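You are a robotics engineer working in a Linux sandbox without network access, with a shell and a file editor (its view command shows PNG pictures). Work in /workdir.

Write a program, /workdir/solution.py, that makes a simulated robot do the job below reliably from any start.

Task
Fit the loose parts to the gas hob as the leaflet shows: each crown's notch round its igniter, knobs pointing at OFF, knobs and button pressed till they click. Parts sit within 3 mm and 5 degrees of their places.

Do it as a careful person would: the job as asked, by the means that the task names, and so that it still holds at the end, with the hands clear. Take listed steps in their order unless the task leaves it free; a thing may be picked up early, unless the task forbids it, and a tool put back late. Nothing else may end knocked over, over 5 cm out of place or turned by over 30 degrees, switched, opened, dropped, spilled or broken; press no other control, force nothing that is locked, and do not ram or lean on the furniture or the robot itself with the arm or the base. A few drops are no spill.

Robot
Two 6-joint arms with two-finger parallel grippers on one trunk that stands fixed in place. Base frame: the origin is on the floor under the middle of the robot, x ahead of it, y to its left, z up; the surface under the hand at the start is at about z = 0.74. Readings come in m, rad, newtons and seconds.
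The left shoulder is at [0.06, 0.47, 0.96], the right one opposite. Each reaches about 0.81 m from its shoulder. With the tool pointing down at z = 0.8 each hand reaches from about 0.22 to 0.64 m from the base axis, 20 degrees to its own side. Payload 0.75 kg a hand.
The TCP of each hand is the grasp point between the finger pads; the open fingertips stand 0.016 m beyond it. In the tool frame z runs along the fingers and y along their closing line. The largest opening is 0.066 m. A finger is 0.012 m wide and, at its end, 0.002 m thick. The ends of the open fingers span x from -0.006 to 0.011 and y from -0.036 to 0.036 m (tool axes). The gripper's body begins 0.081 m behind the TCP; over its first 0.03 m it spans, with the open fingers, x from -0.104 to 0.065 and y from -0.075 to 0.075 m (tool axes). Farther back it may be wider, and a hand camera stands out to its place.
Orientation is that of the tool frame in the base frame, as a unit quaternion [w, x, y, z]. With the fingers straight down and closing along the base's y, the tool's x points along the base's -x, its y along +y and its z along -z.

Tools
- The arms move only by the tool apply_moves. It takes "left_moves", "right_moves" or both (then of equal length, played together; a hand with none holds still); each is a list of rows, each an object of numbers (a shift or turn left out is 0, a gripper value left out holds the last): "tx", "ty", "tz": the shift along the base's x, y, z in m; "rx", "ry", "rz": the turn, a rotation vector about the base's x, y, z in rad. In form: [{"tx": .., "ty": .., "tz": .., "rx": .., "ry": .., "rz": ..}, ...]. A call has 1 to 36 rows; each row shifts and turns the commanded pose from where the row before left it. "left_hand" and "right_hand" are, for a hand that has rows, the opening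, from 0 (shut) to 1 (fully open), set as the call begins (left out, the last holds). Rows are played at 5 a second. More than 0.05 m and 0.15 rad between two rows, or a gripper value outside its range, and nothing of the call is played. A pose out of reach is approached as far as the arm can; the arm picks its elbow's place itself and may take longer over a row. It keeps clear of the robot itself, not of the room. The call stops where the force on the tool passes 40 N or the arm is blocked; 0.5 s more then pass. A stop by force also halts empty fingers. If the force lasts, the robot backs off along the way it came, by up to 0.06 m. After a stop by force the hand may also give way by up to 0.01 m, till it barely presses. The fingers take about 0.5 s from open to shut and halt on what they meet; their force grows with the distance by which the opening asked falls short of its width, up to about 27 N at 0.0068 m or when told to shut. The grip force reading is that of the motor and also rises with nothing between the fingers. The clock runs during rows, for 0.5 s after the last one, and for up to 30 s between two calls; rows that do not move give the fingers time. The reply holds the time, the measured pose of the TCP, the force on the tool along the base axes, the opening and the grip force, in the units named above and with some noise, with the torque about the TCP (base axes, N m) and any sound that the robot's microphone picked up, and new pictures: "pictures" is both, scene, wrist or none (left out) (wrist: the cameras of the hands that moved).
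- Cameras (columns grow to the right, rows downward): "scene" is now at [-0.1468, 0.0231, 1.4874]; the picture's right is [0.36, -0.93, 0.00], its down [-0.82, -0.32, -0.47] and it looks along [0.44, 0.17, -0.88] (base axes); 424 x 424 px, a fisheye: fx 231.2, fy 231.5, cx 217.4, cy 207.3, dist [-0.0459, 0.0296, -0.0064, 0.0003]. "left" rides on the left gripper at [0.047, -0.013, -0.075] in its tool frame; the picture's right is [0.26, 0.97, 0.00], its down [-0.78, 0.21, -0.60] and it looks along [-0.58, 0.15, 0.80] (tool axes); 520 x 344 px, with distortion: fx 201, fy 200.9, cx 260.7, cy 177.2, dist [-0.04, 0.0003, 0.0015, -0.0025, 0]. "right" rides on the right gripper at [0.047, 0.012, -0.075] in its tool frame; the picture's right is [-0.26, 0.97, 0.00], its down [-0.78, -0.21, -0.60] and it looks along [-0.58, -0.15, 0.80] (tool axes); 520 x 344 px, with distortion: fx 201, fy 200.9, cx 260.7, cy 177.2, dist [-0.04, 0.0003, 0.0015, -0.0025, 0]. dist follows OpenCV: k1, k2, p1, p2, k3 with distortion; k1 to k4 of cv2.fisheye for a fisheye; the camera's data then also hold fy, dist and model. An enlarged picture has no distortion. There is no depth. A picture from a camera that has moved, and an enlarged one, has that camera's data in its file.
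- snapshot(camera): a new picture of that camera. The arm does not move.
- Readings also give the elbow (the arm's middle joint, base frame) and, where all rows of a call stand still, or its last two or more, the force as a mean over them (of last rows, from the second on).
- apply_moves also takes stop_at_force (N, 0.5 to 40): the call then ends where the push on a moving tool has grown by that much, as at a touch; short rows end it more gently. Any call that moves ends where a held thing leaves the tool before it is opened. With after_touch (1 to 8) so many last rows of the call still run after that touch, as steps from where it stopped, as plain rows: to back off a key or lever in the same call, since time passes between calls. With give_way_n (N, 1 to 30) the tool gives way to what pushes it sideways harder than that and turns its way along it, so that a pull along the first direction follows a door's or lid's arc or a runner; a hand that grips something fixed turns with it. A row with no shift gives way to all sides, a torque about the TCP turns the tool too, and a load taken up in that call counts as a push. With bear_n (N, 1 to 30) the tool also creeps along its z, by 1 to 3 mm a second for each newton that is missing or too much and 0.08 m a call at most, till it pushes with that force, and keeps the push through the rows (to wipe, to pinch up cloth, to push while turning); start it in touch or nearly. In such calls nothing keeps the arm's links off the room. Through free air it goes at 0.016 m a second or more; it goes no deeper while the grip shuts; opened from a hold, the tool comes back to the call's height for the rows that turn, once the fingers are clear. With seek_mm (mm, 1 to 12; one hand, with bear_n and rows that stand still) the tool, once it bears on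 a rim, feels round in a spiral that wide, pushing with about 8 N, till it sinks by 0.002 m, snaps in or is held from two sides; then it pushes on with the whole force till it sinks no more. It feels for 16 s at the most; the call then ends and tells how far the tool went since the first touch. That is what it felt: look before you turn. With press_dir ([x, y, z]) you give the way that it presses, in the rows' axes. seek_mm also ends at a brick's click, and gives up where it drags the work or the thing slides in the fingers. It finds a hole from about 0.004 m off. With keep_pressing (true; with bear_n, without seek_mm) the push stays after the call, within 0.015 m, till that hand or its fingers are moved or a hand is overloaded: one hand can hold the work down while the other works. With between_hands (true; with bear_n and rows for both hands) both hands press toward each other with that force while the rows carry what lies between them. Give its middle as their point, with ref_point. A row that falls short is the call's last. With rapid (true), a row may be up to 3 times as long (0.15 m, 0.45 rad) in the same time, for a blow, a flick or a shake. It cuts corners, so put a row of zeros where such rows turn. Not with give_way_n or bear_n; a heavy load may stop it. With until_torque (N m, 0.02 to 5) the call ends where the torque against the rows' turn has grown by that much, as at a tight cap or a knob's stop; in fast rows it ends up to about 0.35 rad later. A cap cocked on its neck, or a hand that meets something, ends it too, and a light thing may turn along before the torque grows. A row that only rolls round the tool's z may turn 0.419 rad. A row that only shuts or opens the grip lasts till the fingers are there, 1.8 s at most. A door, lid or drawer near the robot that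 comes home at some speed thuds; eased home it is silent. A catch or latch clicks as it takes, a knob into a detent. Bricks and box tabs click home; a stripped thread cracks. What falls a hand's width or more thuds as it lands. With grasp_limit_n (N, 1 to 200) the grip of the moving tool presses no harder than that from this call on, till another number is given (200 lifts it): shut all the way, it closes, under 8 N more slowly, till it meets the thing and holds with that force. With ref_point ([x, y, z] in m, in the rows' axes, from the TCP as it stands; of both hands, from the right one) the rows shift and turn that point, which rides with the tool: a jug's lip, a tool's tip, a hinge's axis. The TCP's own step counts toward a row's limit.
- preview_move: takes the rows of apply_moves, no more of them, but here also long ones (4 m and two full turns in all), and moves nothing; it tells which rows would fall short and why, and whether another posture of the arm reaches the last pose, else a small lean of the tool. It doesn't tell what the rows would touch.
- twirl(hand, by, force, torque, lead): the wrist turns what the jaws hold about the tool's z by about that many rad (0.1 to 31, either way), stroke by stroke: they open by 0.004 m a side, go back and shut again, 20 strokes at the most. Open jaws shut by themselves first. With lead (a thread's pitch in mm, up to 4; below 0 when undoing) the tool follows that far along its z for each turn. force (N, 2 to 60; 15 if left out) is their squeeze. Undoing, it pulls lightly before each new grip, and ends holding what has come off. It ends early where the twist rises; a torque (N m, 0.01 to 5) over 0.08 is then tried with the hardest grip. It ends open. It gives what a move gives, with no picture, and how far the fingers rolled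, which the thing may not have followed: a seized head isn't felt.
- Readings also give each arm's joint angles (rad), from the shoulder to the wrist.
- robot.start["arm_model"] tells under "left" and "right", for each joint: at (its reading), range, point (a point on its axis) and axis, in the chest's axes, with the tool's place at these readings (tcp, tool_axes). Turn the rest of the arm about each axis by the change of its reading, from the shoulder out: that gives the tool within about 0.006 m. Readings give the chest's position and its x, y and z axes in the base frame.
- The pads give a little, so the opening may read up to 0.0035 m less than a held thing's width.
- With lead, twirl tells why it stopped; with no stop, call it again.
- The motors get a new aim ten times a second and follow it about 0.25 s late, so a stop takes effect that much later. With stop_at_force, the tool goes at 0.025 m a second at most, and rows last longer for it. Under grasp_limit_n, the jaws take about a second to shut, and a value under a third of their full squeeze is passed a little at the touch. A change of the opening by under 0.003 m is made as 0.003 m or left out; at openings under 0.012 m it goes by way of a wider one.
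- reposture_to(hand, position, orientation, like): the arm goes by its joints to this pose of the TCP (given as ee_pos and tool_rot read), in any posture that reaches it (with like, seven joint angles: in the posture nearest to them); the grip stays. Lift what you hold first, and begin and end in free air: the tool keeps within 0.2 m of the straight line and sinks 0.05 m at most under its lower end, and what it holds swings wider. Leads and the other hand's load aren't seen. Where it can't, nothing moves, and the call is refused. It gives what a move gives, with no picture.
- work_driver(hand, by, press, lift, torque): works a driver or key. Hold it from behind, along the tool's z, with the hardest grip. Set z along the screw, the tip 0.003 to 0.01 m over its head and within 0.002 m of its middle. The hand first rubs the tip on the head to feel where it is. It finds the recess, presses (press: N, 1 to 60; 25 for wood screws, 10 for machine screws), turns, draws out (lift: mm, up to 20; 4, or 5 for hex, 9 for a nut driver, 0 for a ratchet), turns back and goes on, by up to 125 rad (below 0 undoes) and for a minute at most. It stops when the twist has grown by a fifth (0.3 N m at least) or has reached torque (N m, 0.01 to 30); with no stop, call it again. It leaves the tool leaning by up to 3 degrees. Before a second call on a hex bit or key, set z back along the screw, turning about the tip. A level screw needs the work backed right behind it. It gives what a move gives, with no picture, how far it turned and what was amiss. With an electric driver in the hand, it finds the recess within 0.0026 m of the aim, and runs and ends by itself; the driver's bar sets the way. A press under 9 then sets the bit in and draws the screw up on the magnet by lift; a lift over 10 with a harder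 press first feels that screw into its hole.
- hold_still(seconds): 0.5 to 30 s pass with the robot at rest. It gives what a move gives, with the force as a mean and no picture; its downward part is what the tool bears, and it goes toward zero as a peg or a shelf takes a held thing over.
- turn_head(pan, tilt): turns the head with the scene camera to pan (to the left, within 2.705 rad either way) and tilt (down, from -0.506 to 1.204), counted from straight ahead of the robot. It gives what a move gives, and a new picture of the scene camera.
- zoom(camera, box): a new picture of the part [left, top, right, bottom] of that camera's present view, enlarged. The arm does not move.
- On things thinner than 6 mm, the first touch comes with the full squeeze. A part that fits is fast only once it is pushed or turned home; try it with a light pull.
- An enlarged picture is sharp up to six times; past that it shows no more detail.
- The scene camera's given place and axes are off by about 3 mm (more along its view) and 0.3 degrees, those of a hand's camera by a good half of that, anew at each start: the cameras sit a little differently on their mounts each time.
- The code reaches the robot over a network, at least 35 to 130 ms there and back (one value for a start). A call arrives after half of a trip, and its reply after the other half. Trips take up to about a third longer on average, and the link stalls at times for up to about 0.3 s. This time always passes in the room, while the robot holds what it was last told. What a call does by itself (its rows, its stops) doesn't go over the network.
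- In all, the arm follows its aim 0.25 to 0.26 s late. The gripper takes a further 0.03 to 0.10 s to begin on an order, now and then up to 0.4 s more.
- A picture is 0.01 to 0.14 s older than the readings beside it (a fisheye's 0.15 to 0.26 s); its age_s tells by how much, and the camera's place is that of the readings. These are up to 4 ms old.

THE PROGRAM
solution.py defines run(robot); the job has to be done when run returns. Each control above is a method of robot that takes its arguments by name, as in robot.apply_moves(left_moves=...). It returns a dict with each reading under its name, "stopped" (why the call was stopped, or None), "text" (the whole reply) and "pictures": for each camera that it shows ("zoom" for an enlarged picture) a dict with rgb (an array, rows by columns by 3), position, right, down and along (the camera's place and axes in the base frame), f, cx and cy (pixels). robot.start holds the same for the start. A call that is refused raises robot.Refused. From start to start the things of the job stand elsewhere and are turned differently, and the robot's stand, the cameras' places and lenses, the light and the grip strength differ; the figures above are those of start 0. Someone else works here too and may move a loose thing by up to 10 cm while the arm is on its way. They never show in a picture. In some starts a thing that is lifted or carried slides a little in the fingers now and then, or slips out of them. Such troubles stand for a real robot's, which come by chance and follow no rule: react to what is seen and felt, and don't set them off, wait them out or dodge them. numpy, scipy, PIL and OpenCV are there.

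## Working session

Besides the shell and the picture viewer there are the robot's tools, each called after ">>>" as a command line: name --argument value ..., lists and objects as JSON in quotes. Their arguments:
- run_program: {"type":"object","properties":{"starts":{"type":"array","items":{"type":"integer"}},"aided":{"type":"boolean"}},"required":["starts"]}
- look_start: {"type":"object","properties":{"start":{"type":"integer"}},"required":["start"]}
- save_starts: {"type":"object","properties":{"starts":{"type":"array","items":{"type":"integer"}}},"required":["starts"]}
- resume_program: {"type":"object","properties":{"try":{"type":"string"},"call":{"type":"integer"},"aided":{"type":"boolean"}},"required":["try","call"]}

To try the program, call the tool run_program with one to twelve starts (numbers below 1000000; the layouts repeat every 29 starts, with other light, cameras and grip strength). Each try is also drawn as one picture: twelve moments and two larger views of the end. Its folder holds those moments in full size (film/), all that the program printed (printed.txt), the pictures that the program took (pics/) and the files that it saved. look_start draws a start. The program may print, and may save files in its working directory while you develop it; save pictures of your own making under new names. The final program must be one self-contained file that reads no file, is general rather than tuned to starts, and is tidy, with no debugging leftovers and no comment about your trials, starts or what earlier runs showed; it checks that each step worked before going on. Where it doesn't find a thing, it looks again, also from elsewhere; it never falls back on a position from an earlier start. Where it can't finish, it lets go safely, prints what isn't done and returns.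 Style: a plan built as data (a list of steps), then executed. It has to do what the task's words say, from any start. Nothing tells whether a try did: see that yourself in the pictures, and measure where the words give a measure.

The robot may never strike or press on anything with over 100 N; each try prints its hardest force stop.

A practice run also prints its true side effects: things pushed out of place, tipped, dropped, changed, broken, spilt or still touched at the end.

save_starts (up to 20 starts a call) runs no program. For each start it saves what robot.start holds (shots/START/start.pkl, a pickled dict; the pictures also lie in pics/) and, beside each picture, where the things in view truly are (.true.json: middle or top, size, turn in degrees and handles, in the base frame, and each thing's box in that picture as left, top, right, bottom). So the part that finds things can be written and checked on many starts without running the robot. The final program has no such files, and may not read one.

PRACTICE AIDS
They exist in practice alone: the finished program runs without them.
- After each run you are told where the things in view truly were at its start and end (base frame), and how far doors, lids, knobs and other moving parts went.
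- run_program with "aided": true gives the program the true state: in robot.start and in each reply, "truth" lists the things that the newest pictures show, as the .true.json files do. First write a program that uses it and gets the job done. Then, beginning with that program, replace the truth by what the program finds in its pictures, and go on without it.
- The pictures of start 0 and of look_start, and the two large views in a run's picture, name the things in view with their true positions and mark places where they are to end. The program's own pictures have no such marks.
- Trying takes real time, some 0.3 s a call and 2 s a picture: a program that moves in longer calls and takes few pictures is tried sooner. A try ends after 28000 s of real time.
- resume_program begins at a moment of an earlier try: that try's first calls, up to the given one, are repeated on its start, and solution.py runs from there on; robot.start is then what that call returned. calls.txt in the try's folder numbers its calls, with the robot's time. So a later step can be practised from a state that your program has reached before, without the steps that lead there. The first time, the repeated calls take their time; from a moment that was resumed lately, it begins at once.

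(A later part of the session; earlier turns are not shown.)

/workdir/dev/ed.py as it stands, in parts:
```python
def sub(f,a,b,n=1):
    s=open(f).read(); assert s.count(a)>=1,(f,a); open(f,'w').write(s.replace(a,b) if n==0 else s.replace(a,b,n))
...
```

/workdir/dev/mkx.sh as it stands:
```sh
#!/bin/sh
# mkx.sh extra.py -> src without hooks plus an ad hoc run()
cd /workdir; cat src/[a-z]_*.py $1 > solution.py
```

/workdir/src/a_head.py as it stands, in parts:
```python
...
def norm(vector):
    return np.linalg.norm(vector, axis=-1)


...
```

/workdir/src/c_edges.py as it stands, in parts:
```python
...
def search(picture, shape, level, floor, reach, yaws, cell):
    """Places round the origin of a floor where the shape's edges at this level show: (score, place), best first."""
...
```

```bash
cd /workdir; cat src/h_arm.py
```

```text
# ------------------------------------------------------------------- arms

ROW_KEYS = ("tx", "ty", "tz", "rx", "ry", "rz")
# What the readings may miss: each joint's zero, the arm's place, and a rest that changes with posture.
LASTING_ERRORS = np.r_[np.array([1.2, 0.5, 0.7, 3.5, 3.0, 3.5]) * DEG, mm(10, 10, 10)]
PASSING_ERRORS = np.r_[mm(0.7, 0.7, 0.7), np.full(3, 0.3 * DEG)]
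READING_GRAIN = 0.4 * MM
ELBOW_STEP = 0.1          # in rad a row: the shoulder can't keep up with a faster elbow, and the hand dips
STIFFNESS = np.array([43.0, 265.0, 227.0, 10.0, 37.0, 10.0])      # of the joints, in N m per rad


class Link:
    """The robot, with its newest readings and the sounds that have not been attended to."""

    def __init__(self, robot):
        self.robot = robot
        self.readings = robot.start
        self.sounds = []

    def call(self, name, **arguments):
        try:
            reply = getattr(self.robot, name)(**arguments)
        except self.robot.Refused as refusal:
            raise Trouble(f"{name} was refused: {refusal}") from refusal
        if "left_ee_pos" in reply:
            self.readings = reply
        self.sounds += re.findall("snap|pop", str(reply.get("heard")))
        return reply

    def picture(self, camera, box=None):
        if box is None:
            return Picture(self.call("snapshot", camera=camera)["pictures"][camera])
        return Picture(self.call("zoom", camera=camera, box=box)["pictures"]["zoom"])


class Arm:
    """An arm that is moved by true poses; its camera teaches it the errors of its readings."""

    def __init__(self, link, name):
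        self.link, self.name = link, name
        start = link.robot.start
        self.kinematics = Kinematics(start["arm_model"][name], np.array(start["chest position"]))
        self.home = pose([0.27, self.kinematics.shoulder[1], 1.08], DOWN)
        self.errors = np.zeros(15)
        self.covariance = np.diag(np.square(np.r_[LASTING_ERRORS, PASSING_ERRORS]))
        self.slack = np.zeros(6)
        self.seen_from = self.reading
        self.lens = Picture(start["pictures"][name])
        self.told_mount = inverse(self.reading) @ self.lens.camera
        self.mount, self.mount_matched = self.told_mount, 0.5
        self.fit_mount(self.lens)

    @property
    def reading(self):
        w, x, y, z = self.link.readings[f"{self.name}_tool_rot"]
        return pose(self.link.readings[f"{self.name}_ee_pos"], Rotation.from_quat([x, y, z, w]).as_matrix())

    @property
    def joints(self):
        return self.kinematics.solve(self.reading)[0]

    @property
    def opening(self):
        return self.link.readings[f"{self.name}_grip_width"]

    @property
    def wrench(self):
        return np.r_[self.link.readings[f"{self.name}_ft_force"], self.link.readings[f"{self.name}_ft_torque"]]

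    @property
    def tool(self):
        return self._true(self.reading, self.errors)[0]

    def _true(self, reading, errors):
        """The true pose that goes with a reading, and how it depends on the errors."""
        tool, jacobian = self.kinematics.forward(self.kinematics.solve(reading)[0] + errors[:6])
        return nudged(shifted(tool, errors[6:9]), errors[9:]), np.c_[jacobian, np.eye(6)[:, :3], np.eye(6)]

    def joints_for(self, tools):
        """The joint readings at these true poses, and the reach that is left there."""
        tools = np.array(tools)
        tools[..., :3, 3] -= self.errors[6:9] + self.errors[9:12]
        tools[..., :3, :3] = turn(-self.errors[12:]) @ tools[..., :3, :3]
        joints, reach = self.kinematics.solve(tools)
        return joints - self.errors[:6], reach

    def inward(self, tools):
        """The level direction from these poses toward the shoulder."""
        return unit((self.kinematics.shoulder - tools[..., :3, 3]) * [1, 1, 0])

    # Seeing

    def fit_mount(self, picture):
        """Finds where the camera sits on the hand by how the fingers show in its picture."""
        fit = fit_shape([picture], finger_shape(self.opening), inverse(self.told_mount),
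                        spread(2.5 * MM, 0.25 * DEG), keep=12)
        if fit.matched > self.mount_matched:
            self.mount, self.mount_matched = inverse(fit.place), fit.matched

    def look(self, points=None):
        """A picture, enlarged on the points if there are any, whose camera stands where it is believed to be."""
        self.lens.camera = self.tool @ self.mount
        picture = self.link.picture(self.name, None if points is None else self.lens.frame(points, 6))
        picture.reading = picture.camera @ inverse(self.told_mount)
        moved = gap(self.seen_from, picture.reading)
        kept = np.r_[np.ones(9), np.full(6, np.exp(-0.02 - norm(moved[:3]) / 0.2 - norm(moved[3:])))]
        self.errors *= kept
        self.covariance *= np.outer(kept, kept)
        self.covariance[9:, 9:] += np.diag((1 - kept[9:] ** 2) * PASSING_ERRORS ** 2)
        self.covariance[9:12, 9:12] += np.eye(3) * READING_GRAIN ** 2 * (norm(moved[:3]) > 0.2 * MM)
        self.seen_from = picture.reading
        picture.camera = self._true(picture.reading, self.errors)[0] @ self.mount
        picture.cover(finger_blocks(self.opening), inverse(self.mount))
        return picture

    def _view(self, reading, errors, place):
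        """A place of the room in the camera's frame, and how that depends on the errors."""
        tool, jacobian = self._true(reading, errors)
        camera = tool @ self.mount
        axes = both_axes(camera[:3, :3].T)
        return inverse(camera) @ place, -axes @ lever(place[:3, 3] - tool[:3, 3]) @ jacobian, axes

    def expect(self, picture, place, doubt):
        """Where a thing should stand in the camera's frame, and the covariance of that."""
        expected, jacobian, axes = self._view(picture.reading, self.errors, place)
        return expected, jacobian @ self.covariance @ jacobian.T + axes @ doubt @ axes.T

    def learn(self, pictures, place, doubt, fit):
        """Corrects the errors by a fit that began from expect(); gives the thing's place in the room."""
        reading, errors = pictures[0].reading, self.errors
        for _ in range(3):
            expected, jacobian, axes = self._view(reading, errors, place)
            total = jacobian @ self.covariance @ jacobian.T + axes @ doubt @ axes.T
            gain = self.covariance @ jacobian.T @ np.linalg.inv(total)
            errors = self.errors + gain @ (gap(expected, fit.place) + jacobian @ (errors - self.errors))
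        self.errors = errors
        self.covariance = self.covariance - gain @ (total - fit.covariance) @ gain.T
        camera = self._true(reading, errors)[0] @ self.mount
        for picture in pictures:
            picture.camera = camera
        return camera @ fit.place

    # Moving

    def _play(self, path, rest=0, opening=None, **options):
        """Plays a path of poses as read, which begins at the present one."""
        rows, elbows = [], self.kinematics.solve(np.array(path))[0][:, 2]
        for start, end, bend in zip(path, path[1:], np.abs(np.diff(elbows))):
            twist = gap(start, end)
            count = int(max(norm(twist[:3]) / 0.04, norm(twist[3:]) / 0.14, bend / ELBOW_STEP)) + 1
            rows += [dict(zip(ROW_KEYS, map(float, twist / count)))] * count
        rows += [{"tx": 0.0}] * rest
        if opening is not None:
            options[f"{self.name}_hand"] = float(np.clip(opening / WIDEST, 0, 1))
        for first in range(0, len(rows), 36):
            reply = self.link.call("apply_moves", **{f"{self.name}_moves": rows[first:first + 36]}, **options)
            if reply["stopped"]:
                self.slack = np.zeros(6)
                if "left the tool" in reply["stopped"]:
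                    raise Trouble("the part slipped out of the fingers")
                break
        return reply

    def _band(self):
        """How far each joint's command can change before friction lets the joint follow."""
        wrist = carry(self.reading, [0, 0, -self.kinematics.hand]) - self.kinematics.shoulder
        return np.array([0.003, 0.026 * norm(wrist[:2]), 0.004, 0.001, 0.001, 0.001])

    def follow(self, tools, pressing=False, **options):
        """Moves through these true poses, taking up the slack of the joints' friction.

        A pressing move adds to the push that the last one has left; any other begins by easing it.
        """
        before, band = self.joints, self._band()
        goals = self.joints_for(tools)[0]
        slack, last, aims = self.slack if pressing else np.clip(self.slack, -band, band), before, [before + self.slack]
        for k, goal in enumerate(goals):
            way = np.sign(goal - last)
            slack = np.where(np.abs(goal - last) > 0.0015, way * np.maximum(way * slack, band), slack)
            aims += [last + slack] * (k == 0) + [goal + slack]
            last = goal
        reply = self._play([self.kinematics.forward(aim)[0] for aim in aims], **options)
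        moved = self.joints - before
        self.slack = slack + last - self.joints
        if not pressing:
            self.slack = np.where((np.abs(moved) > 0.0025) & (len(goals) == 1),
                                  np.sign(moved) * band, np.clip(self.slack, -band, band))
        if reply["stopped"]:
            self.slack = np.zeros(6)
        return reply

    def line(self, tool, step=0.03, **options):
        """Moves straight to a true pose."""
        start = self.tool
        twist = gap(start, tool)
        count = int(max(norm(twist[:3]) / step, norm(twist[3:]) / 0.12)) + 1
        return self.follow([nudged(start, twist * (k + 1) / count) for k in range(count)], **options)

    def settle(self, tool, aside=0.7 * MM, upright=1.5 * MM, tries=6):
        """Repeats a move till the hand is there; tells whether it is."""
        for attempt in range(tries + 1):
            miss = gap(self.tool, tool)
            if norm(miss[:2]) < aside and abs(miss[2]) < upright and norm(miss[3:]) < 10 * aside:
                return True
            if attempt < tries:
                self.line(tool)
        return False

    def steer(self, point, target, **options):
        """Brings a point of the tool to a near target: up or down by the arm, aside by the wrist, which sticks less."""
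        tool = self.tool
        wrist = carry(tool, [0, 0, -self.kinematics.hand])
        swing = turn(np.cross(UP, target - carry(tool, point)) / (carry(tool, point) - wrist)[2])
        tool = pose(wrist - swing @ wrist, swing) @ tool
        return self.line(shifted(tool, target - carry(tool, point)), step=6 * MM, **options)

    def trim(self, point, target, aside, tries=4):
        """Steers a point of the tool till it is right above the target, rising again if it has sunk below that."""
        for _ in range(tries):
            present = carry(self.tool, point)
            if norm((target - present)[:2]) < aside:
                return
            self.steer(point, np.r_[target[:2], max(present[2], target[2])])

    def lower(self, point, target):
        """Takes a point of the tool down to a target by short steps, till it sticks; gives the height that is left."""
        left, stalls = carry(self.tool, point)[2] - target[2], 0
        for _ in range(12):
            before = left
            self.steer(point, target + max(before - 3.5 * MM, -1.5 * MM) * UP, pressing=True)
            left = carry(self.tool, point)[2] - target[2]
            stalls = stalls + 1 + (self.wrench[2] > 7) if before - left < 0.8 * MM else 0
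            if left < 1.2 * MM or stalls >= 2:
                break
        return left

    def _lead(self, point, force):
        """How far the joints' commands lie beyond them while a point of the tool presses down with this force."""
        tool, jacobian = self.kinematics.forward(self.joints + self.errors[:6])
        wound = -force * (lever(tool[:3, :3] @ point) @ jacobian)[2] / STIFFNESS
        return wound + np.sign(wound) * np.minimum(self._band(), 3 * np.abs(wound))

    def feel_for_hole(self, point):
        self._play([self.reading], rest=3, bear_n=3, seek_mm=3, press_dir=[0, 0, -1])
        self.slack = self._lead(point, 3)

    def push(self, point, force):
        """Presses a point of the tool straight down with about this force; the next move eases it again."""
        before, wound = self.joints, self._lead(point, force)
        felt = -self.wrench @ self.kinematics.forward(before)[1] / STIFFNESS
        aims = before + self.slack + np.linspace(0, wound - felt, 5)
        reply = self._play([self.kinematics.forward(aim)[0] for aim in aims], rest=3)
        self.slack = np.zeros(6) if reply["stopped"] else aims[-1] - self.joints
        return reply

    def arc(self, goal, bow):
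        """True poses from here to the goal, with the wrist swinging round the shoulder, drawn in on the way by bow."""
        ends = []
        for tool in (self.tool, goal):
            wrist = carry(tool, [0, 0, -self.kinematics.hand]) - self.kinematics.shoulder
            waist, yaw = np.arctan2(wrist[1], wrist[0]), heading(tool[:3, :3] @ DOWN)
            swing = turn_of(about_z(-yaw) @ tool[:3, :3] @ DOWN)
            ends.append(np.r_[norm(wrist[:2]), waist, tool[2, 3], wrap(yaw - waist), swing])
        change = ends[1] - ends[0]
        travel = norm(change[:3] * [1, max(ends[0][0], ends[1][0]), 1]) + 0.2 * norm(change[4:])
        count = int(max(travel / 0.032, (abs(change[1] + change[3]) + norm(change[4:])) / 0.12)) + 1
        tools = []
        for share in np.linspace(0, 1, count + 1):
            radius, waist, height, yaw, *swing = ends[0] + share * change
            rotation = about_z(waist + yaw) @ turn(swing) @ DOWN
            position = (self.kinematics.shoulder + about_z(waist)[:, 0] * (radius - bow * np.sin(np.pi * share))
                        + rotation[:, 2] * self.kinematics.hand)
            tools.append(pose([*position[:2], height], rotation))
        return np.array(tools)

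    def untangle(self):
        """Takes a wrist that has turned over on the way back to its usual posture, high over the table."""
        if np.abs(np.array(self.link.readings[f"{self.name}_joint angles"])[TURNING] - self.joints).max() > 1:
            self._play([self.reading, shifted(self.reading, mm(0, 0, 100))])
            try:
                self.link.call("reposture_to", hand=self.name, position=self.home[:3, 3].tolist(),
                               orientation=[0, 0, 1, 0], like=[0, -0.5, 0, 2, 0, 1.65, 0])
            except Trouble:
                self.follow(self.arc(self.home, 0))
            self.slack = np.zeros(6)

    def grip(self, opening):
        return self._play([self.reading], rest=3, opening=opening)
```

```bash
cd /workdir; cat src/m_job.py
```

```text
# ---------------------------------------------------------------- the job

# How a part may have slid and swivelled in the fingers, in the tool's axes.
IN_HAND = np.diag(np.square(np.r_[mm(3, 1, 3), np.array([2, 15, 3]) * DEG]))
# What passes as seated, within the 3 mm and 5 degrees that are allowed; a part that turns freely is set closer.
ABOVE, ASKEW, ASKEW_IF_FREE = 2.3 * MM, 4 * DEG, 2 * DEG
TRIES = 16                # the most actions for one step


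class Job(Finder):
    """Handles the parts."""

    def __init__(self, robot):
        super().__init__(robot)
        self.done = set()
        self.undone = set()       # steps whose parts have just been taken off again
        self.tries = dict.fromkeys(STEPS, 0)
        self.troubles = dict.fromkeys(STEPS, "not seen to be right")
        self.heard = {step: [] for step in STEPS}
        self.misses = []          # arms and tool poses with which a part wasn't seen or got

    @property
    def clicked(self):
        return self.link.sounds[-1:] == ["snap"]

    # Taking and leaving

    def approach(self, leg):
        """Brings the open fingers right above a part, measuring it on the way; gives the height left to its hold."""
        arm, part, planned = leg.arm, leg.part, leg.part.place
        clear = (part.kind.height - part.kind.hold + 16 * MM) * UP
        self.travel(arm, shifted(planned @ leg.grasp @ pose([0, 0, -0.05]), mm(0, 0, 15)), part.kind.approach)
        for keep, above in ((3, 6 * MM), (1, 0)):
            if not self.measure(arm, part, keep):
                self.misses.append((arm, planned @ leg.grasp))
                self.lose(part)
            change = gap(planned, part.place)
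            if norm(change[:3]) > 15 * MM or norm(change[3:]) > 12 * DEG:
                raise Trouble(f"the {part.kind.name} lies otherwise than planned for")
            arm.settle(shifted(part.place @ leg.grasp, clear + above * UP), 2 * MM, 3.5 * MM)
        return clear

    def take(self, leg):
        arm, part, kind = leg.arm, leg.part, leg.part.kind
        clear = self.approach(leg)
        tool = part.place @ leg.grasp
        hold = carry(tool, PAD)
        arm.steer(PAD, hold + clear - mm(0, 0, 5))
        arm.trim(PAD, hold + clear - mm(0, 0, 7), 0.6 * MM)
        for _ in range(3):
            arm.steer(PAD, hold)
            miss = hold - carry(arm.tool, PAD)
            if norm(miss[:2]) < 1.2 * MM and abs(miss[2]) < 1.3 * MM:
                break
        arm.grip(0)
        if abs(arm.opening + 1.8 * MM - kind.span(leg.grasp)) > 2.5 * MM:
            self.misses.append((arm, tool))
            self.let_go(arm, kind.approach)
            raise Trouble(f"the fingers missed the {kind.name}")
        grip = inverse(arm.tool) @ part.place
        grip[1, 3] -= carry(grip @ leg.grasp, PAD)[1]       # the fingers have centred it
        self.held = Hold(arm, part, grip)

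    def lift(self):
        """Raises the part in hand. One that lies too far out for that is drawn nearer; one that is stuck is let go."""
        arm, part = self.held.arm, self.held.part
        if self.room.way_out(part).any():
            arm.settle(shifted(arm.tool, self.room.way_out(part) + 2 * MM * UP), 2 * MM, 3 * MM, tries=3)
        before = arm.tool
        for nearer in mm(0, 15, 30) if self.room.stands(part.place) else [0]:
            arm.line(shifted(before, 30 * MM * UP + nearer * arm.inward(before)))
            if arm.tool[2, 3] - before[2, 3] > 10 * MM:
                return
        self.let_go(arm, part.kind.release)
        raise Trouble(f"the {part.kind.name} is stuck")

    def let_go(self, arm, opening):
        arm.line(arm.tool)
        arm.grip(opening)
        self.held = None
        arm.line(shifted(arm.tool, mm(0, 0, 30)))

    def measure_held(self):
        """Finds how the part lies in the fingers, and where they are over the hob."""
        arm, part, grip = self.held.arm, self.held.part, self.held.grip
        part.place = arm.tool @ grip
        close = arm.look(part.surroundings)
        axes = both_axes(arm.mount[:3, :3].T) @ lever(grip[:3, 3] - PAD)
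        fit, _ = part.kind.fit(close, inverse(arm.mount) @ grip, axes @ IN_HAND @ axes.T, 8, part.turn_known)
        if fit.matched < TRACKED:
            raise Trouble(f"the {part.kind.name} doesn't lie in the fingers as it should")
        self.held.grip = arm.mount @ fit.place
        self.place_by_hob(arm, part, close, fit)

    def over(self, goal, height):
        """The tool's pose that holds the part this high over a place."""
        return shifted(goal @ inverse(self.held.grip), height * UP)

    def line_up(self, leg, height):
        """Brings the part in hand right over its goal, making up for how it lies in the fingers."""
        arm, terrain = leg.arm, Terrain(self.room, without=leg.part)
        for _ in range(4):
            self.measure_held()
            if hand_costs(arm, self.over(leg.goal, 0)[None], terrain, leg.part.kind.release) > max(7, leg.cost + 2):
                raise Trouble(f"the {leg.part.kind.name} has slid too far in the fingers")
            miss = gap(arm.tool, self.over(leg.goal, height))
            arm.settle(self.over(leg.goal, height), 1.5 * MM, 2.5 * MM)
            if not leg.final or (norm(miss[:3]) < 5 * MM and norm(miss[3:]) < 2 * DEG):
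                return

    def set_down(self, goal, result=None):
        """Lowers the part in hand on a free spot that it hangs over."""
        arm, part = self.held.arm, self.held.part
        arm.lower(self.held.grip[:3, 3], goal[:3, 3])
        part.place = upright(goal, self.room.floor(goal[:3, 3]))
        if result:
            part.kind, part.place, part.turn_known = result.kind, result.place, result.turn_known
        self.let_go(arm, part.kind.release)

    def put_aside(self):
        """Leaves the part in hand on a free spot nearby, with the hand turned as it is."""
        self.lift()
        arm, part = self.held.arm, self.held.part
        place, terrain = arm.tool @ self.held.grip, Terrain(self.room, without=part)
        goals = free_spots(self.room, part.kind, terrain, [place[:3, 3]])[:150]
        goals[:, :3, :3] = place[:3, :3]
        goals[:, 2, 3] += part.kind.radius * np.sin(lean(place))
        costs = hand_costs(arm, goals @ inverse(self.held.grip), terrain, part.kind.release)
        goal = goals[np.argmin(costs + 5 * norm(goals[:, :3, 3] - place[:3, 3]))]
        self.travel(arm, self.over(goal, 35 * MM))
        arm.settle(self.over(goal, 12 * MM), 2 * MM, 3 * MM)
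        part.turn_known = not part.kind.period
        self.set_down(goal)

    def drag(self, part):
        """Draws a round part that is hard to get at nearer, or out from under the plate's rim; tells whether it did."""
        usual = choose_grasp(self.arms, self.room, part, [part.place], part.kind.approach)
        if usual.cost < AWKWARD_COST or not (isinstance(part.kind, (Disc, PushFit)) and self.room.stands(part.place)):
            return False
        leg = choose_drag(self.arms, self.room, part)
        if leg.cost > min(usual.cost, HIGHEST_COST):
            return False
        self.take(leg)
        leg.arm.settle(self.over(leg.goal, MM), 4 * MM, 3 * MM, tries=2)
        part.place = upright(leg.arm.tool @ self.held.grip, part.place[2, 3])
        self.let_go(leg.arm, part.kind.approach)
        return True

    # Fitting

    def insert(self, step, goal):
        """Lowers the part in hand into its seat; tells whether a picture shows that it has gone in."""
        arm, foot, seat = self.held.arm, self.held.grip[:3, 3], goal[:3, 3]
        inside = min(step.depth - 1.2 * MM, 3.5 * MM)
        arm.steer(foot, seat + (step.depth + 3 * MM) * UP)
        arm.trim(foot, seat + step.depth * UP, 0.4 * MM)
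        if arm.lower(foot, seat) > inside:
            arm.feel_for_hole(foot)
        self.measure_held()
        miss = self.held.part.place[:3, 3] - seat
        return miss[2] < inside and norm(miss[:2]) < 3.5 * MM

    def bring(self, step, part, direct=True):
        """Takes a part to its seat, or a leg nearer to it."""
        if not part.turn_known and not self.examine(part):
            self.lose(part)
        if self.drag(part):
            return
        if part.kind is step.kind:
            seat = self.room.hob @ step.seat
            leg = choose_leg(self.arms, self.room, part, seat, self.misses, direct and part.turn_known)
        else:
            leg = choose_tipping(self.arms, self.room, part)
        if leg.cost > HIGHEST_COST:
            self.give_up(part)
        arm, entry = leg.arm, step.entry if leg.final else 12 * MM
        self.take(leg)
        self.lift()
        self.travel(arm, self.over(leg.goal, entry + 25 * MM))
        for _ in range(3):
            self.line_up(leg, entry)
            if not leg.final:
                return self.set_down(leg.goal, leg.result)
            if self.insert(step, leg.goal):
                return self.let_go(arm, part.kind.release)
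            self.lift()
        raise Trouble(f"the {part.kind.name} doesn't go into its seat")

    def uncover(self, step, part):
        """Takes off the uppermost of the parts that lie over a step's own."""
        while step.covers(self.room):
            part = step.covers(self.room)[0]
            step = part.step
        self.done.discard(step)
        self.undone.add(step)
        self.bring(step, part, direct=False)

    def twist(self, step, part):
        """Turns a seated part toward its right heading."""
        def goal():
            return turned(part.place, -np.clip(step.offset(self.room, part)[2], -45 * DEG, 45 * DEG))

        leg = choose_grasp(self.arms, self.room, part, [part.place, goal()], part.kind.approach)
        if leg.cost > HIGHEST_COST:
            return self.bring(step, part)
        self.take(leg)
        self.measure_held()
        leg.arm.settle(self.over(goal(), 0), MM, 2 * MM, tries=3)
        part.place = leg.arm.tool @ self.held.grip
        self.let_go(leg.arm, part.kind.release)

    def press_home(self, step, part):
        """Presses on the top of a seated part with the shut fingers, harder and harder till it clicks."""
        leg = choose_grasp(self.arms, self.room, part, [part.place], part.kind.approach)
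        if leg.cost > HIGHEST_COST:
            raise Trouble(f"no hand can get at the {step.name}")
        arm = leg.arm
        self.approach(leg)
        arm.grip(0)
        arm.trim(TIP, part.top, MM)
        arm.lower(TIP, part.top)
        for force in range(10, 40, 5):
            if self.clicked or norm(carry(arm.tool, TIP) - part.top) > 7 * MM or arm.push(TIP, force)["stopped"]:
                break
        arm.line(shifted(arm.tool, mm(0, 0, 35)))

    # Steps

    def remedy(self, step, part):
        """What has to be done about a part that has been measured at its seat; None if it is right."""
        shift, tilt, yaw = step.offset(self.room, part)
        covered = step.covers(self.room)
        free = not covered and not self.clicked and part.kind is not SUPPORT
        ease = 1.5 if covered or part.kind.clicks else 1
        if norm(shift[:2]) > ease * step.play or abs(shift[2]) > ease * ABOVE or tilt > ease * 3 * DEG:
            return self.uncover if covered else self.bring
        if abs(yaw) > (ASKEW_IF_FREE if free else ASKEW):
            return self.twist if free else self.uncover if covered else self.bring
        return self.press_home if part.kind.clicks and not self.clicked else None

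    def inspect(self, step, part):
        """The remedy for a part at its seat; what looks amiss is looked at from a second side.

        A covered part has passed before and shows little, so it takes both views to reject it.
        """
        remedies = []
        for _ in self.sights(part, slant=0.35):
            remedies.append(self.remedy(step, part))
            if remedies[-1] in (None, self.press_home) or len(remedies) == 2:
                return remedies[-1]
        if step.covers(self.room):
            return None
        return remedies[-1] if remedies else self.lose(part)

    def part_for(self, step):
        """The step's own part, else the free one that is easiest to fit; None if there is none."""
        def effort(part):
            if part.step or step.is_near(self.room, part):
                return 0
            return 1 + choose_leg(self.arms, self.room, part, self.room.hob @ step.seat).cost

        own = [part for part in self.room.parts if part.step is step]
        free = [part for part in self.room.parts if part.kind.proper is step.kind and not (part.step or part.given_up)]
        part = min(own or free, key=effort, default=None)
        if part:
            part.step = step
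        return part

    def recover(self):
        """Frees the hand after a trouble, and looks for a part that has been lost."""
        if self.held:
            arm, part = self.held.arm, self.held.part
            arm.grip(0)
            part.place = arm.tool @ self.held.grip
            if arm.opening < 0.5 * part.kind.width:
                self.held = None
                self.lose(part)
            self.put_aside()
        if self.lost_at is not None:
            self.find(len(self.room.parts) + 1)

    def do(self, step):
        """Works at a step till a picture shows that it is done, or it has been tried often enough."""
        self.link.sounds = self.heard[step]
        self.done.discard(step)
        for part in self.room.parts:
            part.given_up = False
        while self.tries[step] < TRIES:
            try:
                self.recover()
                part = self.part_for(step)
                if not part:
                    self.troubles[step] = f"no {step.kind.name} was found that a hand can get at"
                    return
                action = self.inspect(step, part) if step.is_near(self.room, part) else self.bring
                if not action:
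                    self.done.add(step)
                    return
                action(step, part)
            except Trouble as trouble:
                self.troubles[step] = str(trouble)
            self.tries[step] += 1

    def work(self, plan):
        """Goes through the plan, and back in it to any part that had to be taken off again."""
        position = 0
        while position < len(plan):
            step = plan[position]
            if step.after in (None, *(done.name for done in self.done)):
                self.do(step)
            position = min([position + 1, *map(plan.index, self.undone)])
            self.undone.clear()

    def withdraw(self):
        """Puts down what is still in hand and takes both hands out of the way."""
        for _ in range(3):
            try:
                if self.held:
                    self.recover()
                return self.park()
            except Trouble as trouble:
                print(f"While withdrawing: {trouble}")


def run(robot):
    job = Job(robot)
    try:
        job.survey()
        job.work(PLAN)
    except Trouble as trouble:
        print(f"Stopped: {trouble}")
    job.withdraw()
    for step in STEPS:
        if step not in job.done:
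            print(f"Not done: {step.name} ({job.troubles[step]})")
```

```bash
cd /workdir; cat dev/hook.py; cat dev/x_push.py; cat dev/tr.sh; ls runs | tail -30
```

```text
# ---- debug hooks (never part of the final program)
import pickle, time, functools, traceback
np.set_printoptions(precision=4, suppress=True, linewidth=200)
_log = open('log.txt', 'w'); _st = dict(n=0, calls=0, pic=0, t0=time.time(), job=None, depth=0, truth=[], thob=None)
def LOG(*a): print('%4d' % _st['calls'], ' ' * _st['depth'], *a, file=_log, flush=True)
def md(g): return '[' + ' '.join('%.1f' % v for v in np.asarray(g) * [1e3, 1e3, 1e3, 57.3, 57.3, 57.3][:len(g)]) + ']'
def _dump(p):
    d = {k: v for k, v in p.__dict__.items() if k not in ('rgb', '_blurred', 'hidden')}; d['hidden'] = np.packbits(p.hidden); return d
def _wrap(owner, name, after=None, before=None):
    f = getattr(owner, name) if not isinstance(owner, dict) else owner.get(name)
    if f is None: return
    def g(*a, **k):
        pre = before(*a, **k) if before else None
        _st['depth'] += 1
        try: r = f(*a, **k)
        except Trouble:
            _st['insettle'] = _st['inpart'] = _st['inspot'] = False; raise
        finally: _st['depth'] -= 1
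        if after: after(r, pre, *a, **k)
        return r
    if isinstance(owner, dict): owner[name] = g
    else: setattr(owner, name, g)
def _note_truth(r):
    t = r.get('truth')
    if t is None: return
    if isinstance(t, dict): t = t.get('things', [x for v in t.values() if isinstance(v, list) for x in v])
    _st['truth'] = t
    for x in t:
        if x['name'] == 'gas hob' and _st['thob'] is None: _st['thob'] = np.array(x['centre'])
def _call(r, pre, self, name, **k):
    _st['calls'] += 1
    if _st['calls'] > _st.get('limit', 1500): raise RuntimeError('call limit')
    if r.get('stopped'): LOG('STOPPED', name, r['stopped'])
    for line in r.get('text', '').split('\n'):
        if any(w in line.lower() for w in ('heard', 'short')): LOG('TEXT', line[:220])
    if name in ('zoom', 'snapshot', 'turn_head'): _note_truth(r)
_wrap(Link, 'call', _call)
_TN = {'small crown': ('small burner crown', -90), 'medium crown': ('medium burner crown', -90), 'small cap': ('small burner cap', 0), 'medium cap': ('medium burner cap', 0), 'pan support': ('pan support', 45), 'knob': ('hob knob', 90), 'spark button': ('spark button cap', 0)}
def _vs(job, part):
    """believed middle (hob frame, z absolute) and its error against the truth"""
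    rel = inverse(job.room.hob) @ part.place; mid = carry(rel, part.kind.height / 2 * UP); mid[2] += job.room.hob[2, 3]
    s = 'at %s yaw %.1f tilt %.1f' % (md(mid), heading(rel) / DEG, lean(rel) / DEG)
    name, off = _TN[part.kind.proper.name]; s = type(part.kind).__name__ + ' ' + s if part.kind.proper is not part.kind else s
    T = [t for t in _st['truth'] if t['name'] == name]
    if not T or _st['thob'] is None: return s
    P = [np.array(t['centre']) - _st['thob'] * [1, 1, 0] for t in T]; k = np.argmin(norm(np.array(P) - mid)); t = T[k]
    dy = wrap(heading(rel) - (t['yaw'] + off) * DEG, part.kind.period) / DEG if part.kind.period else 0
    return s + ' TRUE %s yaw %.0f tilt %.0f ERR %s %.1f' % (md(P[k]), wrap((t['yaw'] + off) * DEG) / DEG, t['tilt'], md(mid - P[k]), dy)
def _pic(r, pre, self, camera, box=None):
    r.number = _st['calls']; r.name = camera if box is None else 'zoom'
_wrap(Link, 'picture', _pic)
_fits = open('fits.pkl', 'wb')
def _sname(shape):
    if shape is HOB_SHAPE: return 'hob'
    for k in KINDS + [t for k in KINDS for t in k.toppled]:
        if shape is k.shape or shape is k.outline: return k.name + ('' if k.proper is k else ' ' + type(k).__name__)
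    return 'other'
def _rec(pics, shape, fit, e, c, note=''):
    if not hasattr(pics[0], 'number'): return
    pickle.dump(dict(pics=[_dump(p) for p in pics], shape=_sname(shape), rows=shape.rows if _sname(shape) == 'other' else None, solids=shape.solids, place=fit.place, e=e, c=c, matched=fit.matched, count=fit.count, note=note, call=_st['calls'], truth=_st['truth']), _fits); _fits.flush()
    R = np.kron(np.eye(2), pics[0].camera[:3, :3])
    LOG('fit', pics[0].number, _sname(shape), 'm%.2f n%.0f' % (fit.matched, fit.count), md(R @ gap(e, fit.place)), note)
def _fs(r, pre, pics, shape, e, c, *a, **k):
    if not _st.get('inpart'): _rec(pics, shape, r, e, c)
_wrap(globals(), 'fit_shape', _fs)
_wrap(globals(), 'fit_under_cap', lambda r, pre, pic, kind, *a: _rec([pic], kind.shape, r, r.place, np.eye(6), 'capped'))
_wrap(Kind, 'turn_by_mark', lambda r, *a: _st.update(mark=r[1]))
def _fp0(*a, **k): _st['inpart'] = True; _st['mark'] = 0
def _fp(r, pre, kind, pic, e, c, *a, **k):
    _st['inpart'] = False
    if not _st.get('inspot') or kind.looks_right(pic, *r): _rec([pic], kind.shape, r[0], e, c, 'mark %.2f' % _st['mark'] + ' spot' * bool(_st.get('inspot')))
_wrap(Kind, 'fit', _fp, _fp0); _wrap(OnSide, 'fit', _fp, _fp0)
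_wrap(globals(), 'spot', lambda *a, **k: _st.update(inspot=False), lambda *a, **k: _st.update(inspot=True))
def _mv(r, pre, self, tool, *a, **k):
    LOG('settle' if isinstance(r, bool) else 'line', r if isinstance(r, bool) else '', md(gap(tool, self.tool)), 'F', self.wrench[:3].round(0), 'n', _st['calls'] - pre) if (isinstance(r, bool) or not _st.get('insettle')) else None
    if isinstance(r, bool): _st['insettle'] = False
def _se0(*a, **k): _st['insettle'] = True; return _st['calls']
_wrap(Arm, 'settle', _mv, _se0); _wrap(Arm, 'line', _mv, lambda *a, **k: _st['calls'])
_wrap(Arm, 'grip', lambda r, pre, self, o, **k: LOG('grip %.1f -> %.1f' % (o * 1e3, self.opening * 1e3), md(gap(pre, self.tool))), lambda self, *a, **k: self.tool)
_wrap(Arm, 'push', lambda r, pre, self, p, f: LOG('push', f, md(gap(pre, self.tool)), self.wrench[:3].round(0)), lambda self, *a, **k: self.tool)
_wrap(Arm, 'feel_for_hole', lambda r, pre, self, *a: LOG('SEEK', md(gap(pre, self.tool)), self.wrench[:3].round(0)), lambda self, *a, **k: self.tool)
def _rel(job, p): return md(np.r_[(inverse(job.room.hob) @ p)[:3, 3], turn_of(p[:3, :3])])
_wrap(Job, 'cross', lambda r, pre, self, arm, goal, *a, **k: LOG('cross', arm.name, goal[:3, 3].round(3), 'miss', md(gap(goal, arm.tool))))
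def _leg(self, leg, *a):
    t = leg.part.place @ leg.grasp
    LOG('LEG', leg.arm.name, leg.part.kind.name, 'from', _rel(self, leg.part.place), 'to', _rel(self, leg.goal), 'final' if leg.final else 'relay', 'cost %.1f tilt %.0f' % (leg.cost, np.arccos(min(1, -t[2, 2])) / DEG), 'q', leg.arm.joints_for(t)[0].round(2))
_wrap(Job, 'approach', None, _leg)
_wrap(Job, 'do', lambda r, pre, self, step: LOG('END', step.name, step in self.done, '%.0fs' % (time.time() - _st['t0'])), lambda self, step: LOG('STEP', step.name))
def _prep(r, pre, self):
    LOG('HOB', self.room.hob[:3, 3], '%.2f' % (heading(self.room.hob) / DEG), _st['thob'], 'leaflet', _rel(self, self.room.leaflet), [(a.errors[:9].round(3), round(a.mount_matched, 2)) for a in self.arms])
    for p in self.room.parts: LOG('part', p.kind.name, _rel(self, p.place), p.turn_known)
_wrap(Job, 'survey', _prep, lambda self: _note_truth(self.link.robot.start))
def _in0(*a, **k): _st['insettle'] = True
def _steer(r, pre, self, point, target, **k):
    _st['insettle'] = False
    LOG('steer', md(carry(self.tool, point) - target), 'dz %.1f' % (1e3 * (target[2] - pre)), 'F', self.wrench[:3].round(0))
_wrap(Arm, 'steer', _steer, lambda self, point, *a, **k: (_in0(), carry(self.tool, point)[2])[1])
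_wrap(Job, 'measure', lambda r, pre, self, arm, part, *a, **k: LOG('MEASURE', part.kind.name, r, part.turn_known, _vs(self, part)))
_wrap(Job, 'measure_held', lambda r, pre, self: LOG('HELD', self.held.part.kind.name, 'slid', md(gap(pre, self.held.grip)), _vs(self, self.held.part)), lambda self: self.held.grip)
_wrap(Job, 'insert', lambda r, pre, self, step, goal: LOG('INSERTED', step.name, r, md(gap(goal, self.held.part.place))))
_wrap(Job, 'remedy', lambda r, pre, self, step, part: LOG('CHECK', step.name, ('ok' if not r else 'press' if r == self.press_home else 'REMEDY'), md(np.r_[step.offset(self.room, part)[0], step.offset(self.room, part)[1:]]), _vs(self, part).partition('TRUE')[2]))
for _n in ('twist', 'press_home', 'put_aside', 'find', 'uncover'): _wrap(Job, _n, None, lambda *a, _n=_n, **k: LOG('ACT', _n))
_wrap(Job, 'adopt', lambda r, pre, self, s, **k: LOG('ADOPT', len(s), 'sightings ->', [(p.kind.name, _rel(self, p.place)) for p in self.room.parts if p not in pre] if not k else len(self.room.parts)), lambda self, *a, **k: list(self.room.parts))
_scans = open('scans.pkl', 'wb')
def _scan(self, pic, centre):
    pickle.dump(dict(pic=_dump(pic), centre=centre, hob=self.room.hob, leaflet=self.room.leaflet, missing=[k.name for k in self.missing()], parts=[(_sname(p.kind.shape), p.place) for p in self.room.parts], truth=_st['truth'], thob=_st['thob'], lost=self.lost_at), _scans); _scans.flush()
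_wrap(Job, 'scan', None, _scan)
_Tr = Trouble.__init__
def _tr(self, *a): _Tr(self, *a); LOG('TROUBLE', *a)
Trouble.__init__ = _tr
_run = run
def run(robot):
    try: _run(robot)
    except Exception: LOG('CRASH', traceback.format_exc()); raise
    LOG('FINISHED %.0fs' % (time.time() - _st['t0']), 'clock', robot.hold_still(seconds=0.5)['clock'])
_wrap(globals(), 'choose_drag', lambda r, *a: LOG('ACT drag', 'cost %.1f' % r.cost))


def run(robot):
    import pickle, types
    np.set_printoptions(precision=2, suppress=True, linewidth=200)
    now = robot.start
    fake = types.SimpleNamespace(start=pickle.load(open('/workdir/shots/22/start.pkl', 'rb')), Refused=robot.Refused, apply_moves=robot.apply_moves, hold_still=robot.hold_still)
    link = Link(fake); arm = Arm(link, 'left'); link.readings = now
    arm.errors[:9] = ERR
    q0, t0 = arm.joints, carry(arm.tool, TIP)
    def show(tag):
        J = arm.kinematics.forward(arm.joints)[1]
        print(tag, 'dq deg', (arm.joints - q0) / DEG, 'tip', (carry(arm.tool, TIP) - t0) / MM, 'tau', -arm.wrench @ J, 'F', arm.wrench[:3].round(0), link.sounds)
    show('start'); print('q', q0, 'tilt', lean(arm.tool @ pose(rotation=DOWN)) / DEG)
    for f in (10, 15, 20, 25):
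        print('   wound', arm._lead(TIP, f) / DEG, 'felt', -arm.wrench @ arm.kinematics.forward(arm.joints)[1] / STIFFNESS / DEG)
        arm.push(TIP, f); show(f)
        if link.sounds: break
ERR = np.array([ 0.005,  0.   ,  0.002, -0.016,  0.023,  0.007, -0.001, -0.001, -0.   ])
#!/bin/sh
cd /workdir; cat runs/$1_start*/printed.txt | head
grep -E "TROUBLE|STOPPED|ACT (uncover|put_aside|drag)|INSERTED .* False|CRASH" runs/$1_start*/log.txt | grep -v "sank and\|held thing left" | sed -E "s/runs.$1_start//; s/.log.txt//; s/ +/ /g; s/\(the readings.*//" | cut -c1-130
echo twists $(grep -c "ACT twist" runs/$1_start*/log.txt | sed 's/.*://' | xargs) seeks $(grep -c SEEK runs/$1_start*/log.txt | sed 's/.*://' | xargs)
037_start101
037_start102
037_start103
037_start104
037_start105
037_start106
037_start107
037_start108
037_start109
037_start98
037_start99
038_start98
039_start110
039_start111
039_start112
039_start113
039_start114
039_start115
039_start116
039_start117
039_start118
039_start119
039_start120
039_start121
040_start22
040_start26
040_start3
040_start8
041_start22
042_start22
```

```bash
cd /workdir; python3 - <<'E'
import glob,re,numpy as np
rows=[]
for f in sorted(glob.glob('runs/03[5679]_start*/log.txt')):
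    L=open(f).read().split('\n'); seq=[];kind=None
    for l in L:
        if 'LEG' in l: kind=l
        m=re.search(r'push (\d+) \[([^\]]*)\] \[([^\]]*)\]',l)
        if m:
            seq.append((int(l.split()[0]),int(m[1]),np.array(m[2].split(),float),np.array(m[3].split(),float)))
        elif seq and ('line' in l):
            rows.append((f,kind,seq)); seq=[]
print(len(rows))
import collections
print(collections.Counter((('knob' if 'knob' in k else 'button'),s[-1][1]) for f,k,s in rows))
for f,k,s in rows:
    tot=np.cumsum([x[2][:2] for x in s],0)
    if np.linalg.norm(tot,axis=1).max()>5.0:
        print(f[5:17], k.split('LEG')[1][:18], k.split('tilt')[1][:60]); 
        for x in s: print('     ',x[0],x[1],x[2],x[3])
E
```

```text
194
Counter({('knob', 15): 82, ('knob', 20): 40, ('button', 10): 24, ('knob', 10): 20, ('button', 15): 20, ('button', 20): 5, ('knob', 25): 1, ('button', 35): 1, ('button', 25): 1})
035_start74/  left knob from [-  0 q [ 0.92  0.42  1.88  0.01  0.83 -0.09]
      754 10 [ 0.3 -0.1 -0.1  0.   0.   0. ] [-6.  9. 17.]
      755 15 [-2.2  5.4 -0.2  2.   0.1 -1.3] [ 4. -8. 15.]
      756 20 [-0.7 -2.4 -0.6 -1.2  0.5  1.2] [-1. -0.  2.]
035_start74/  left spark button  0 q [0.77 0.56 1.63 0.   0.95 0.01]
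      830 10 [-5.3  3.6 -0.5  1.1  1.4  0.3] [ 8. -7. 18.]
      831 15 [ 1.7 -1.2 -1.2 -0.5 -1.  -0.1] [-12.  10.  29.]
035_start78/  left knob from [-  8 q [ 0.97  0.64  1.48 -0.01  0.88 -0.1 ]
      859 10 [ 0.1 -0.2 -0.4  0.  -0.   0. ] [-8. 14. 14.]
      860 15 [-4.1  9.6 -1.1  2.9  0.8 -0.7] [  7. -14.  20.]
036_start87/  left spark button  0 q [0.8  0.66 1.43 0.09 1.08 0.08]
      855 10 [-4.   4.7 -0.2  1.2  1.2  0.4] [ 6. -6. 14.]
036_start90/  left knob from [-  0 q [ 0.73  0.24  2.2  -0.03  0.7  -0.05]
      641 10 [-3.8  3.6 -0.5  1.3  1.2  0.5] [ 2. -2. 12.]
      642 15 [ 1.  -0.5 -0.7 -0.1 -0.2  0.3] [-2.  2. 25.]
036_start91/  left knob from [-  0 q [ 0.98  0.7   1.37 -0.07  1.05  0.12]
      653 10 [ 0.1 -0.2 -0.1  0.2 -0.3 -0.3] [-8.  9. 16.]
      654 15 [-5.5  5.6 -0.5  1.3  1.8  0.7] [ 4. -5. 16.]
036_start94/  left knob from [-  0 q [ 0.86  0.61  1.53  0.02  1.06 -0.18]
      708 10 [-4.1  5.5 -0.5  1.8  1.3  0.6] [ 2. -3. 14.]
036_start95/  left spark button  8 q [ 0.79  0.69  1.39 -0.04  0.91  0.03]
      843 10 [-3.3  2.4 -1.4  0.5  1.2  0.4] [ 4. -1. 14.]
      844 15 [ 1.6  0.5 -0.5  0.4 -0.7 -0.5] [-9.  4. 24.]
      845 20 [-4.8  2.3 -0.3 -0.4  2.6  2.6] [10. -3. 23.]
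037_start101  left spark button  0 q [0.83 0.66 1.44 0.03 1.04 0.04]
      956 10 [ 0.2 -0.3  0.1 -0.  -0.1 -0.4] [-8.  8. 14.]
      957 15 [-5.1  4.1 -1.5  1.   1.7  0.9] [ 12. -10.  16.]
037_start102  left spark button  8 q [ 0.86  0.8   1.19 -0.07  0.99  0.06]
      919 10 [-0.9  2.1 -0.7  0.9 -0.  -0.4] [-6.  7. 10.]
      920 15 [-5.   5.6 -1.4  1.2  1.8  0.7] [ 2. -2. 22.]
037_start102  left spark button  8 q [ 0.86  0.8   1.18 -0.07  0.99  0.06]
      938 10 [-7.1  7.2 -1.9  1.4  2.1  0.7] [ 7. -6. 18.]
037_start109  left knob from [-  0 q [0.89 0.58 1.58 0.02 0.95 0.1 ]
      781 10 [-5.6  4.1 -1.3  1.3  1.6  0.9] [ 7. -6. 15.]
039_start110  left spark button  16 q [ 0.96  0.72  1.34  0.04  0.75 -0.06]
      916 10 [-5.4  7.8 -3.5  1.7  1.6  0.5] [ 4. -5. 16.]
039_start113  left knob from [-  0 q [ 1.01  0.54  1.67 -0.07  0.95 -0.06]
      746 10 [ 0.   0.   0.  -0.2 -0.   0. ] [-4.  8. 14.]
      747 15 [-2.2  4.7 -1.   1.7  0.5 -0.3] [ 1. -3. 15.]
039_start115  left spark button  0 q [0.81 0.64 1.48 0.11 1.   0.02]
      866 10 [ 1.1 -1.  -0.3 -0.5 -0.3  0.5] [-9.  8. 16.]
      867 15 [-5.1  4.2 -1.5  1.1  1.8 -0. ] [ 6. -6. 17.]
039_start117  left knob from [-  0 q [ 1.04  0.64  1.49  0.    1.02 -0.01]
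      878 10 [-0.1  0.1 -0.1 -0.1  0.2  0.3] [-6. 10. 14.]
      879 15 [-4.7  6.5 -1.3  1.8  1.3 -0.6] [ 5. -6. 17.]
```

```bash
cd /workdir; cp -r src src_bak8; cat dev/ed.py; python3 - <<'E'
exec(open('dev/ed.py').read())
sub(H,"""STIFFNESS = np.array([43.0, 265.0, 227.0, 10.0, 37.0, 10.0])      # of the joints, in N m per rad
""","""STIFFNESS = np.array([43.0, 265.0, 227.0, 10.0, 37.0, 10.0])      # of the joints, in N m per rad
PUSH_GAIN = np.array([0.6, 1.0, 1.0, 0.4, 0.4, 0.4])              # the share of a torque's error that one push mends
""")
sub(H,"np.linspace(0, wound - felt, 5)","np.linspace(0, PUSH_GAIN * (wound - felt), 5)")
E
sh dev/mkx.sh dev/x_push.py
```

```text
def sub(f,a,b,n=1):
    s=open(f).read(); assert s.count(a)>=1,(f,a); open(f,'w').write(s.replace(a,b) if n==0 else s.replace(a,b,n))
def between(f,a,b,new):
    s=open(f).read(); i=s.index(a); j=s.index(b,i) if b else len(s); open(f,'w').write(s[:i]+new+s[j:])
A,B,C,D,E,F,G,H,I,J,K,L,M=['/workdir/src/'+n+'.py' for n in 'a_head b_picture c_edges d_gripper e_arm f_hob g_parts h_arm i_room j_plan k_move l_find m_job'.split()]
```

>>> resume_program --try "040_start22" --call 735

```text
start 22: the program ran to its end; ended at 1206 s after 2 calls; force stops 0; side effects: gh button is still touched; picture: runs/043_start22/film.png
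truly, at the start (base frame, m): medium burner crown middle [0.604, -0.082, 0.751], turned 178.0 degrees; medium burner cap middle [0.49, -0.367, 0.746], turned -99.0 degrees; pan support middle [0.42, 0.595, 0.763], turned -73.0 degrees; medium burner crown middle [0.337, -0.095, 0.751], turned 124.0 degrees; medium burner cap middle [0.638, -0.179, 0.746], turned -18.0 degrees; pan support middle [0.674, 0.658, 0.763], turned -112.0 degrees; small burner crown middle [0.471, -0.046, 0.751], turned -23.0 degrees; small burner cap middle [0.483, -0.136, 0.746], turned -160.0 degrees; pan support middle [0.462, 0.783, 0.763], turned 176.0 degrees; hob knob middle [0.371, -0.219, 0.752], turned 20.0 degrees; hob knob middle [0.387, -0.35, 0.752], turned -43.0 degrees; hob knob middle [0.542, -0.241, 0.752], turned -8.0 degrees; spark button cap middle [0.313, -0.205, 0.748], turned 105.0 degrees; gas hob middle [0.49, 0.25, 0.773], turned -90.0 degrees
truly, at the end (base frame, m): pan support middle [0.42, 0.595, 0.763], turned -73.0 degrees; medium burner crown middle [0.52, -0.014, 0.751], turned 41.0 degrees; medium burner cap middle [0.638, -0.179, 0.746], turned -18.0 degrees; small burner crown middle [0.402, 0.311, 0.798], turned -89.0 degrees; small burner cap middle [0.402, 0.311, 0.81], turned 95.0 degrees; pan support middle [0.462, 0.783, 0.763], turned 176.0 degrees; hob knob middle [0.356, 0.011, 0.752], turned 63.0 degrees; hob knob middle [0.352, 0.055, 0.801], turned -91.0 degrees; hob knob middle [0.542, -0.241, 0.752], turned -8.0 degrees; spark button cap middle [0.435, 0.055, 0.797], turned 148.0 degrees; gas hob middle [0.49, 0.25, 0.773], turned -90.0 degrees; gas hob leaflet middle [0.841, 0.174, 0.873], turned -96.0 degrees
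start dq deg [0. 0. 0. 0. 0. 0.] tip [0. 0. 0.] tau [ 0.19  8.2   3.67  0.07 -0.59  0.01] F [-1.  2. 16.] []
q [0.84 0.76 1.2  0.01 1.01 0.05] tilt 8.059665240623971
   wound [0.   1.98 0.99 0.12 0.46 0.  ] felt [ 0.25  1.77  0.93  0.38 -0.92  0.05]
10 dq deg [-0.06 -0.04  0.06  0.21  0.03 -0.41] tip [-0.35  0.19 -0.  ] tau [ 0.56  5.89  0.36  0.26 -2.07  0.03] F [-7. 10. 14.] []
   wound [ 0.    2.58  1.38  0.1   0.66 -0.  ] felt [ 0.75  1.27  0.09  1.48 -3.2   0.18]
15 dq deg [ 0.16  0.09  0.08 -0.37  0.24 -0.04] tip [-1.26  0.98 -1.34] tau [-0.48 10.15  5.31 -0.13  0.46  0.03] F [-2.  1. 18.] ['snap']
```

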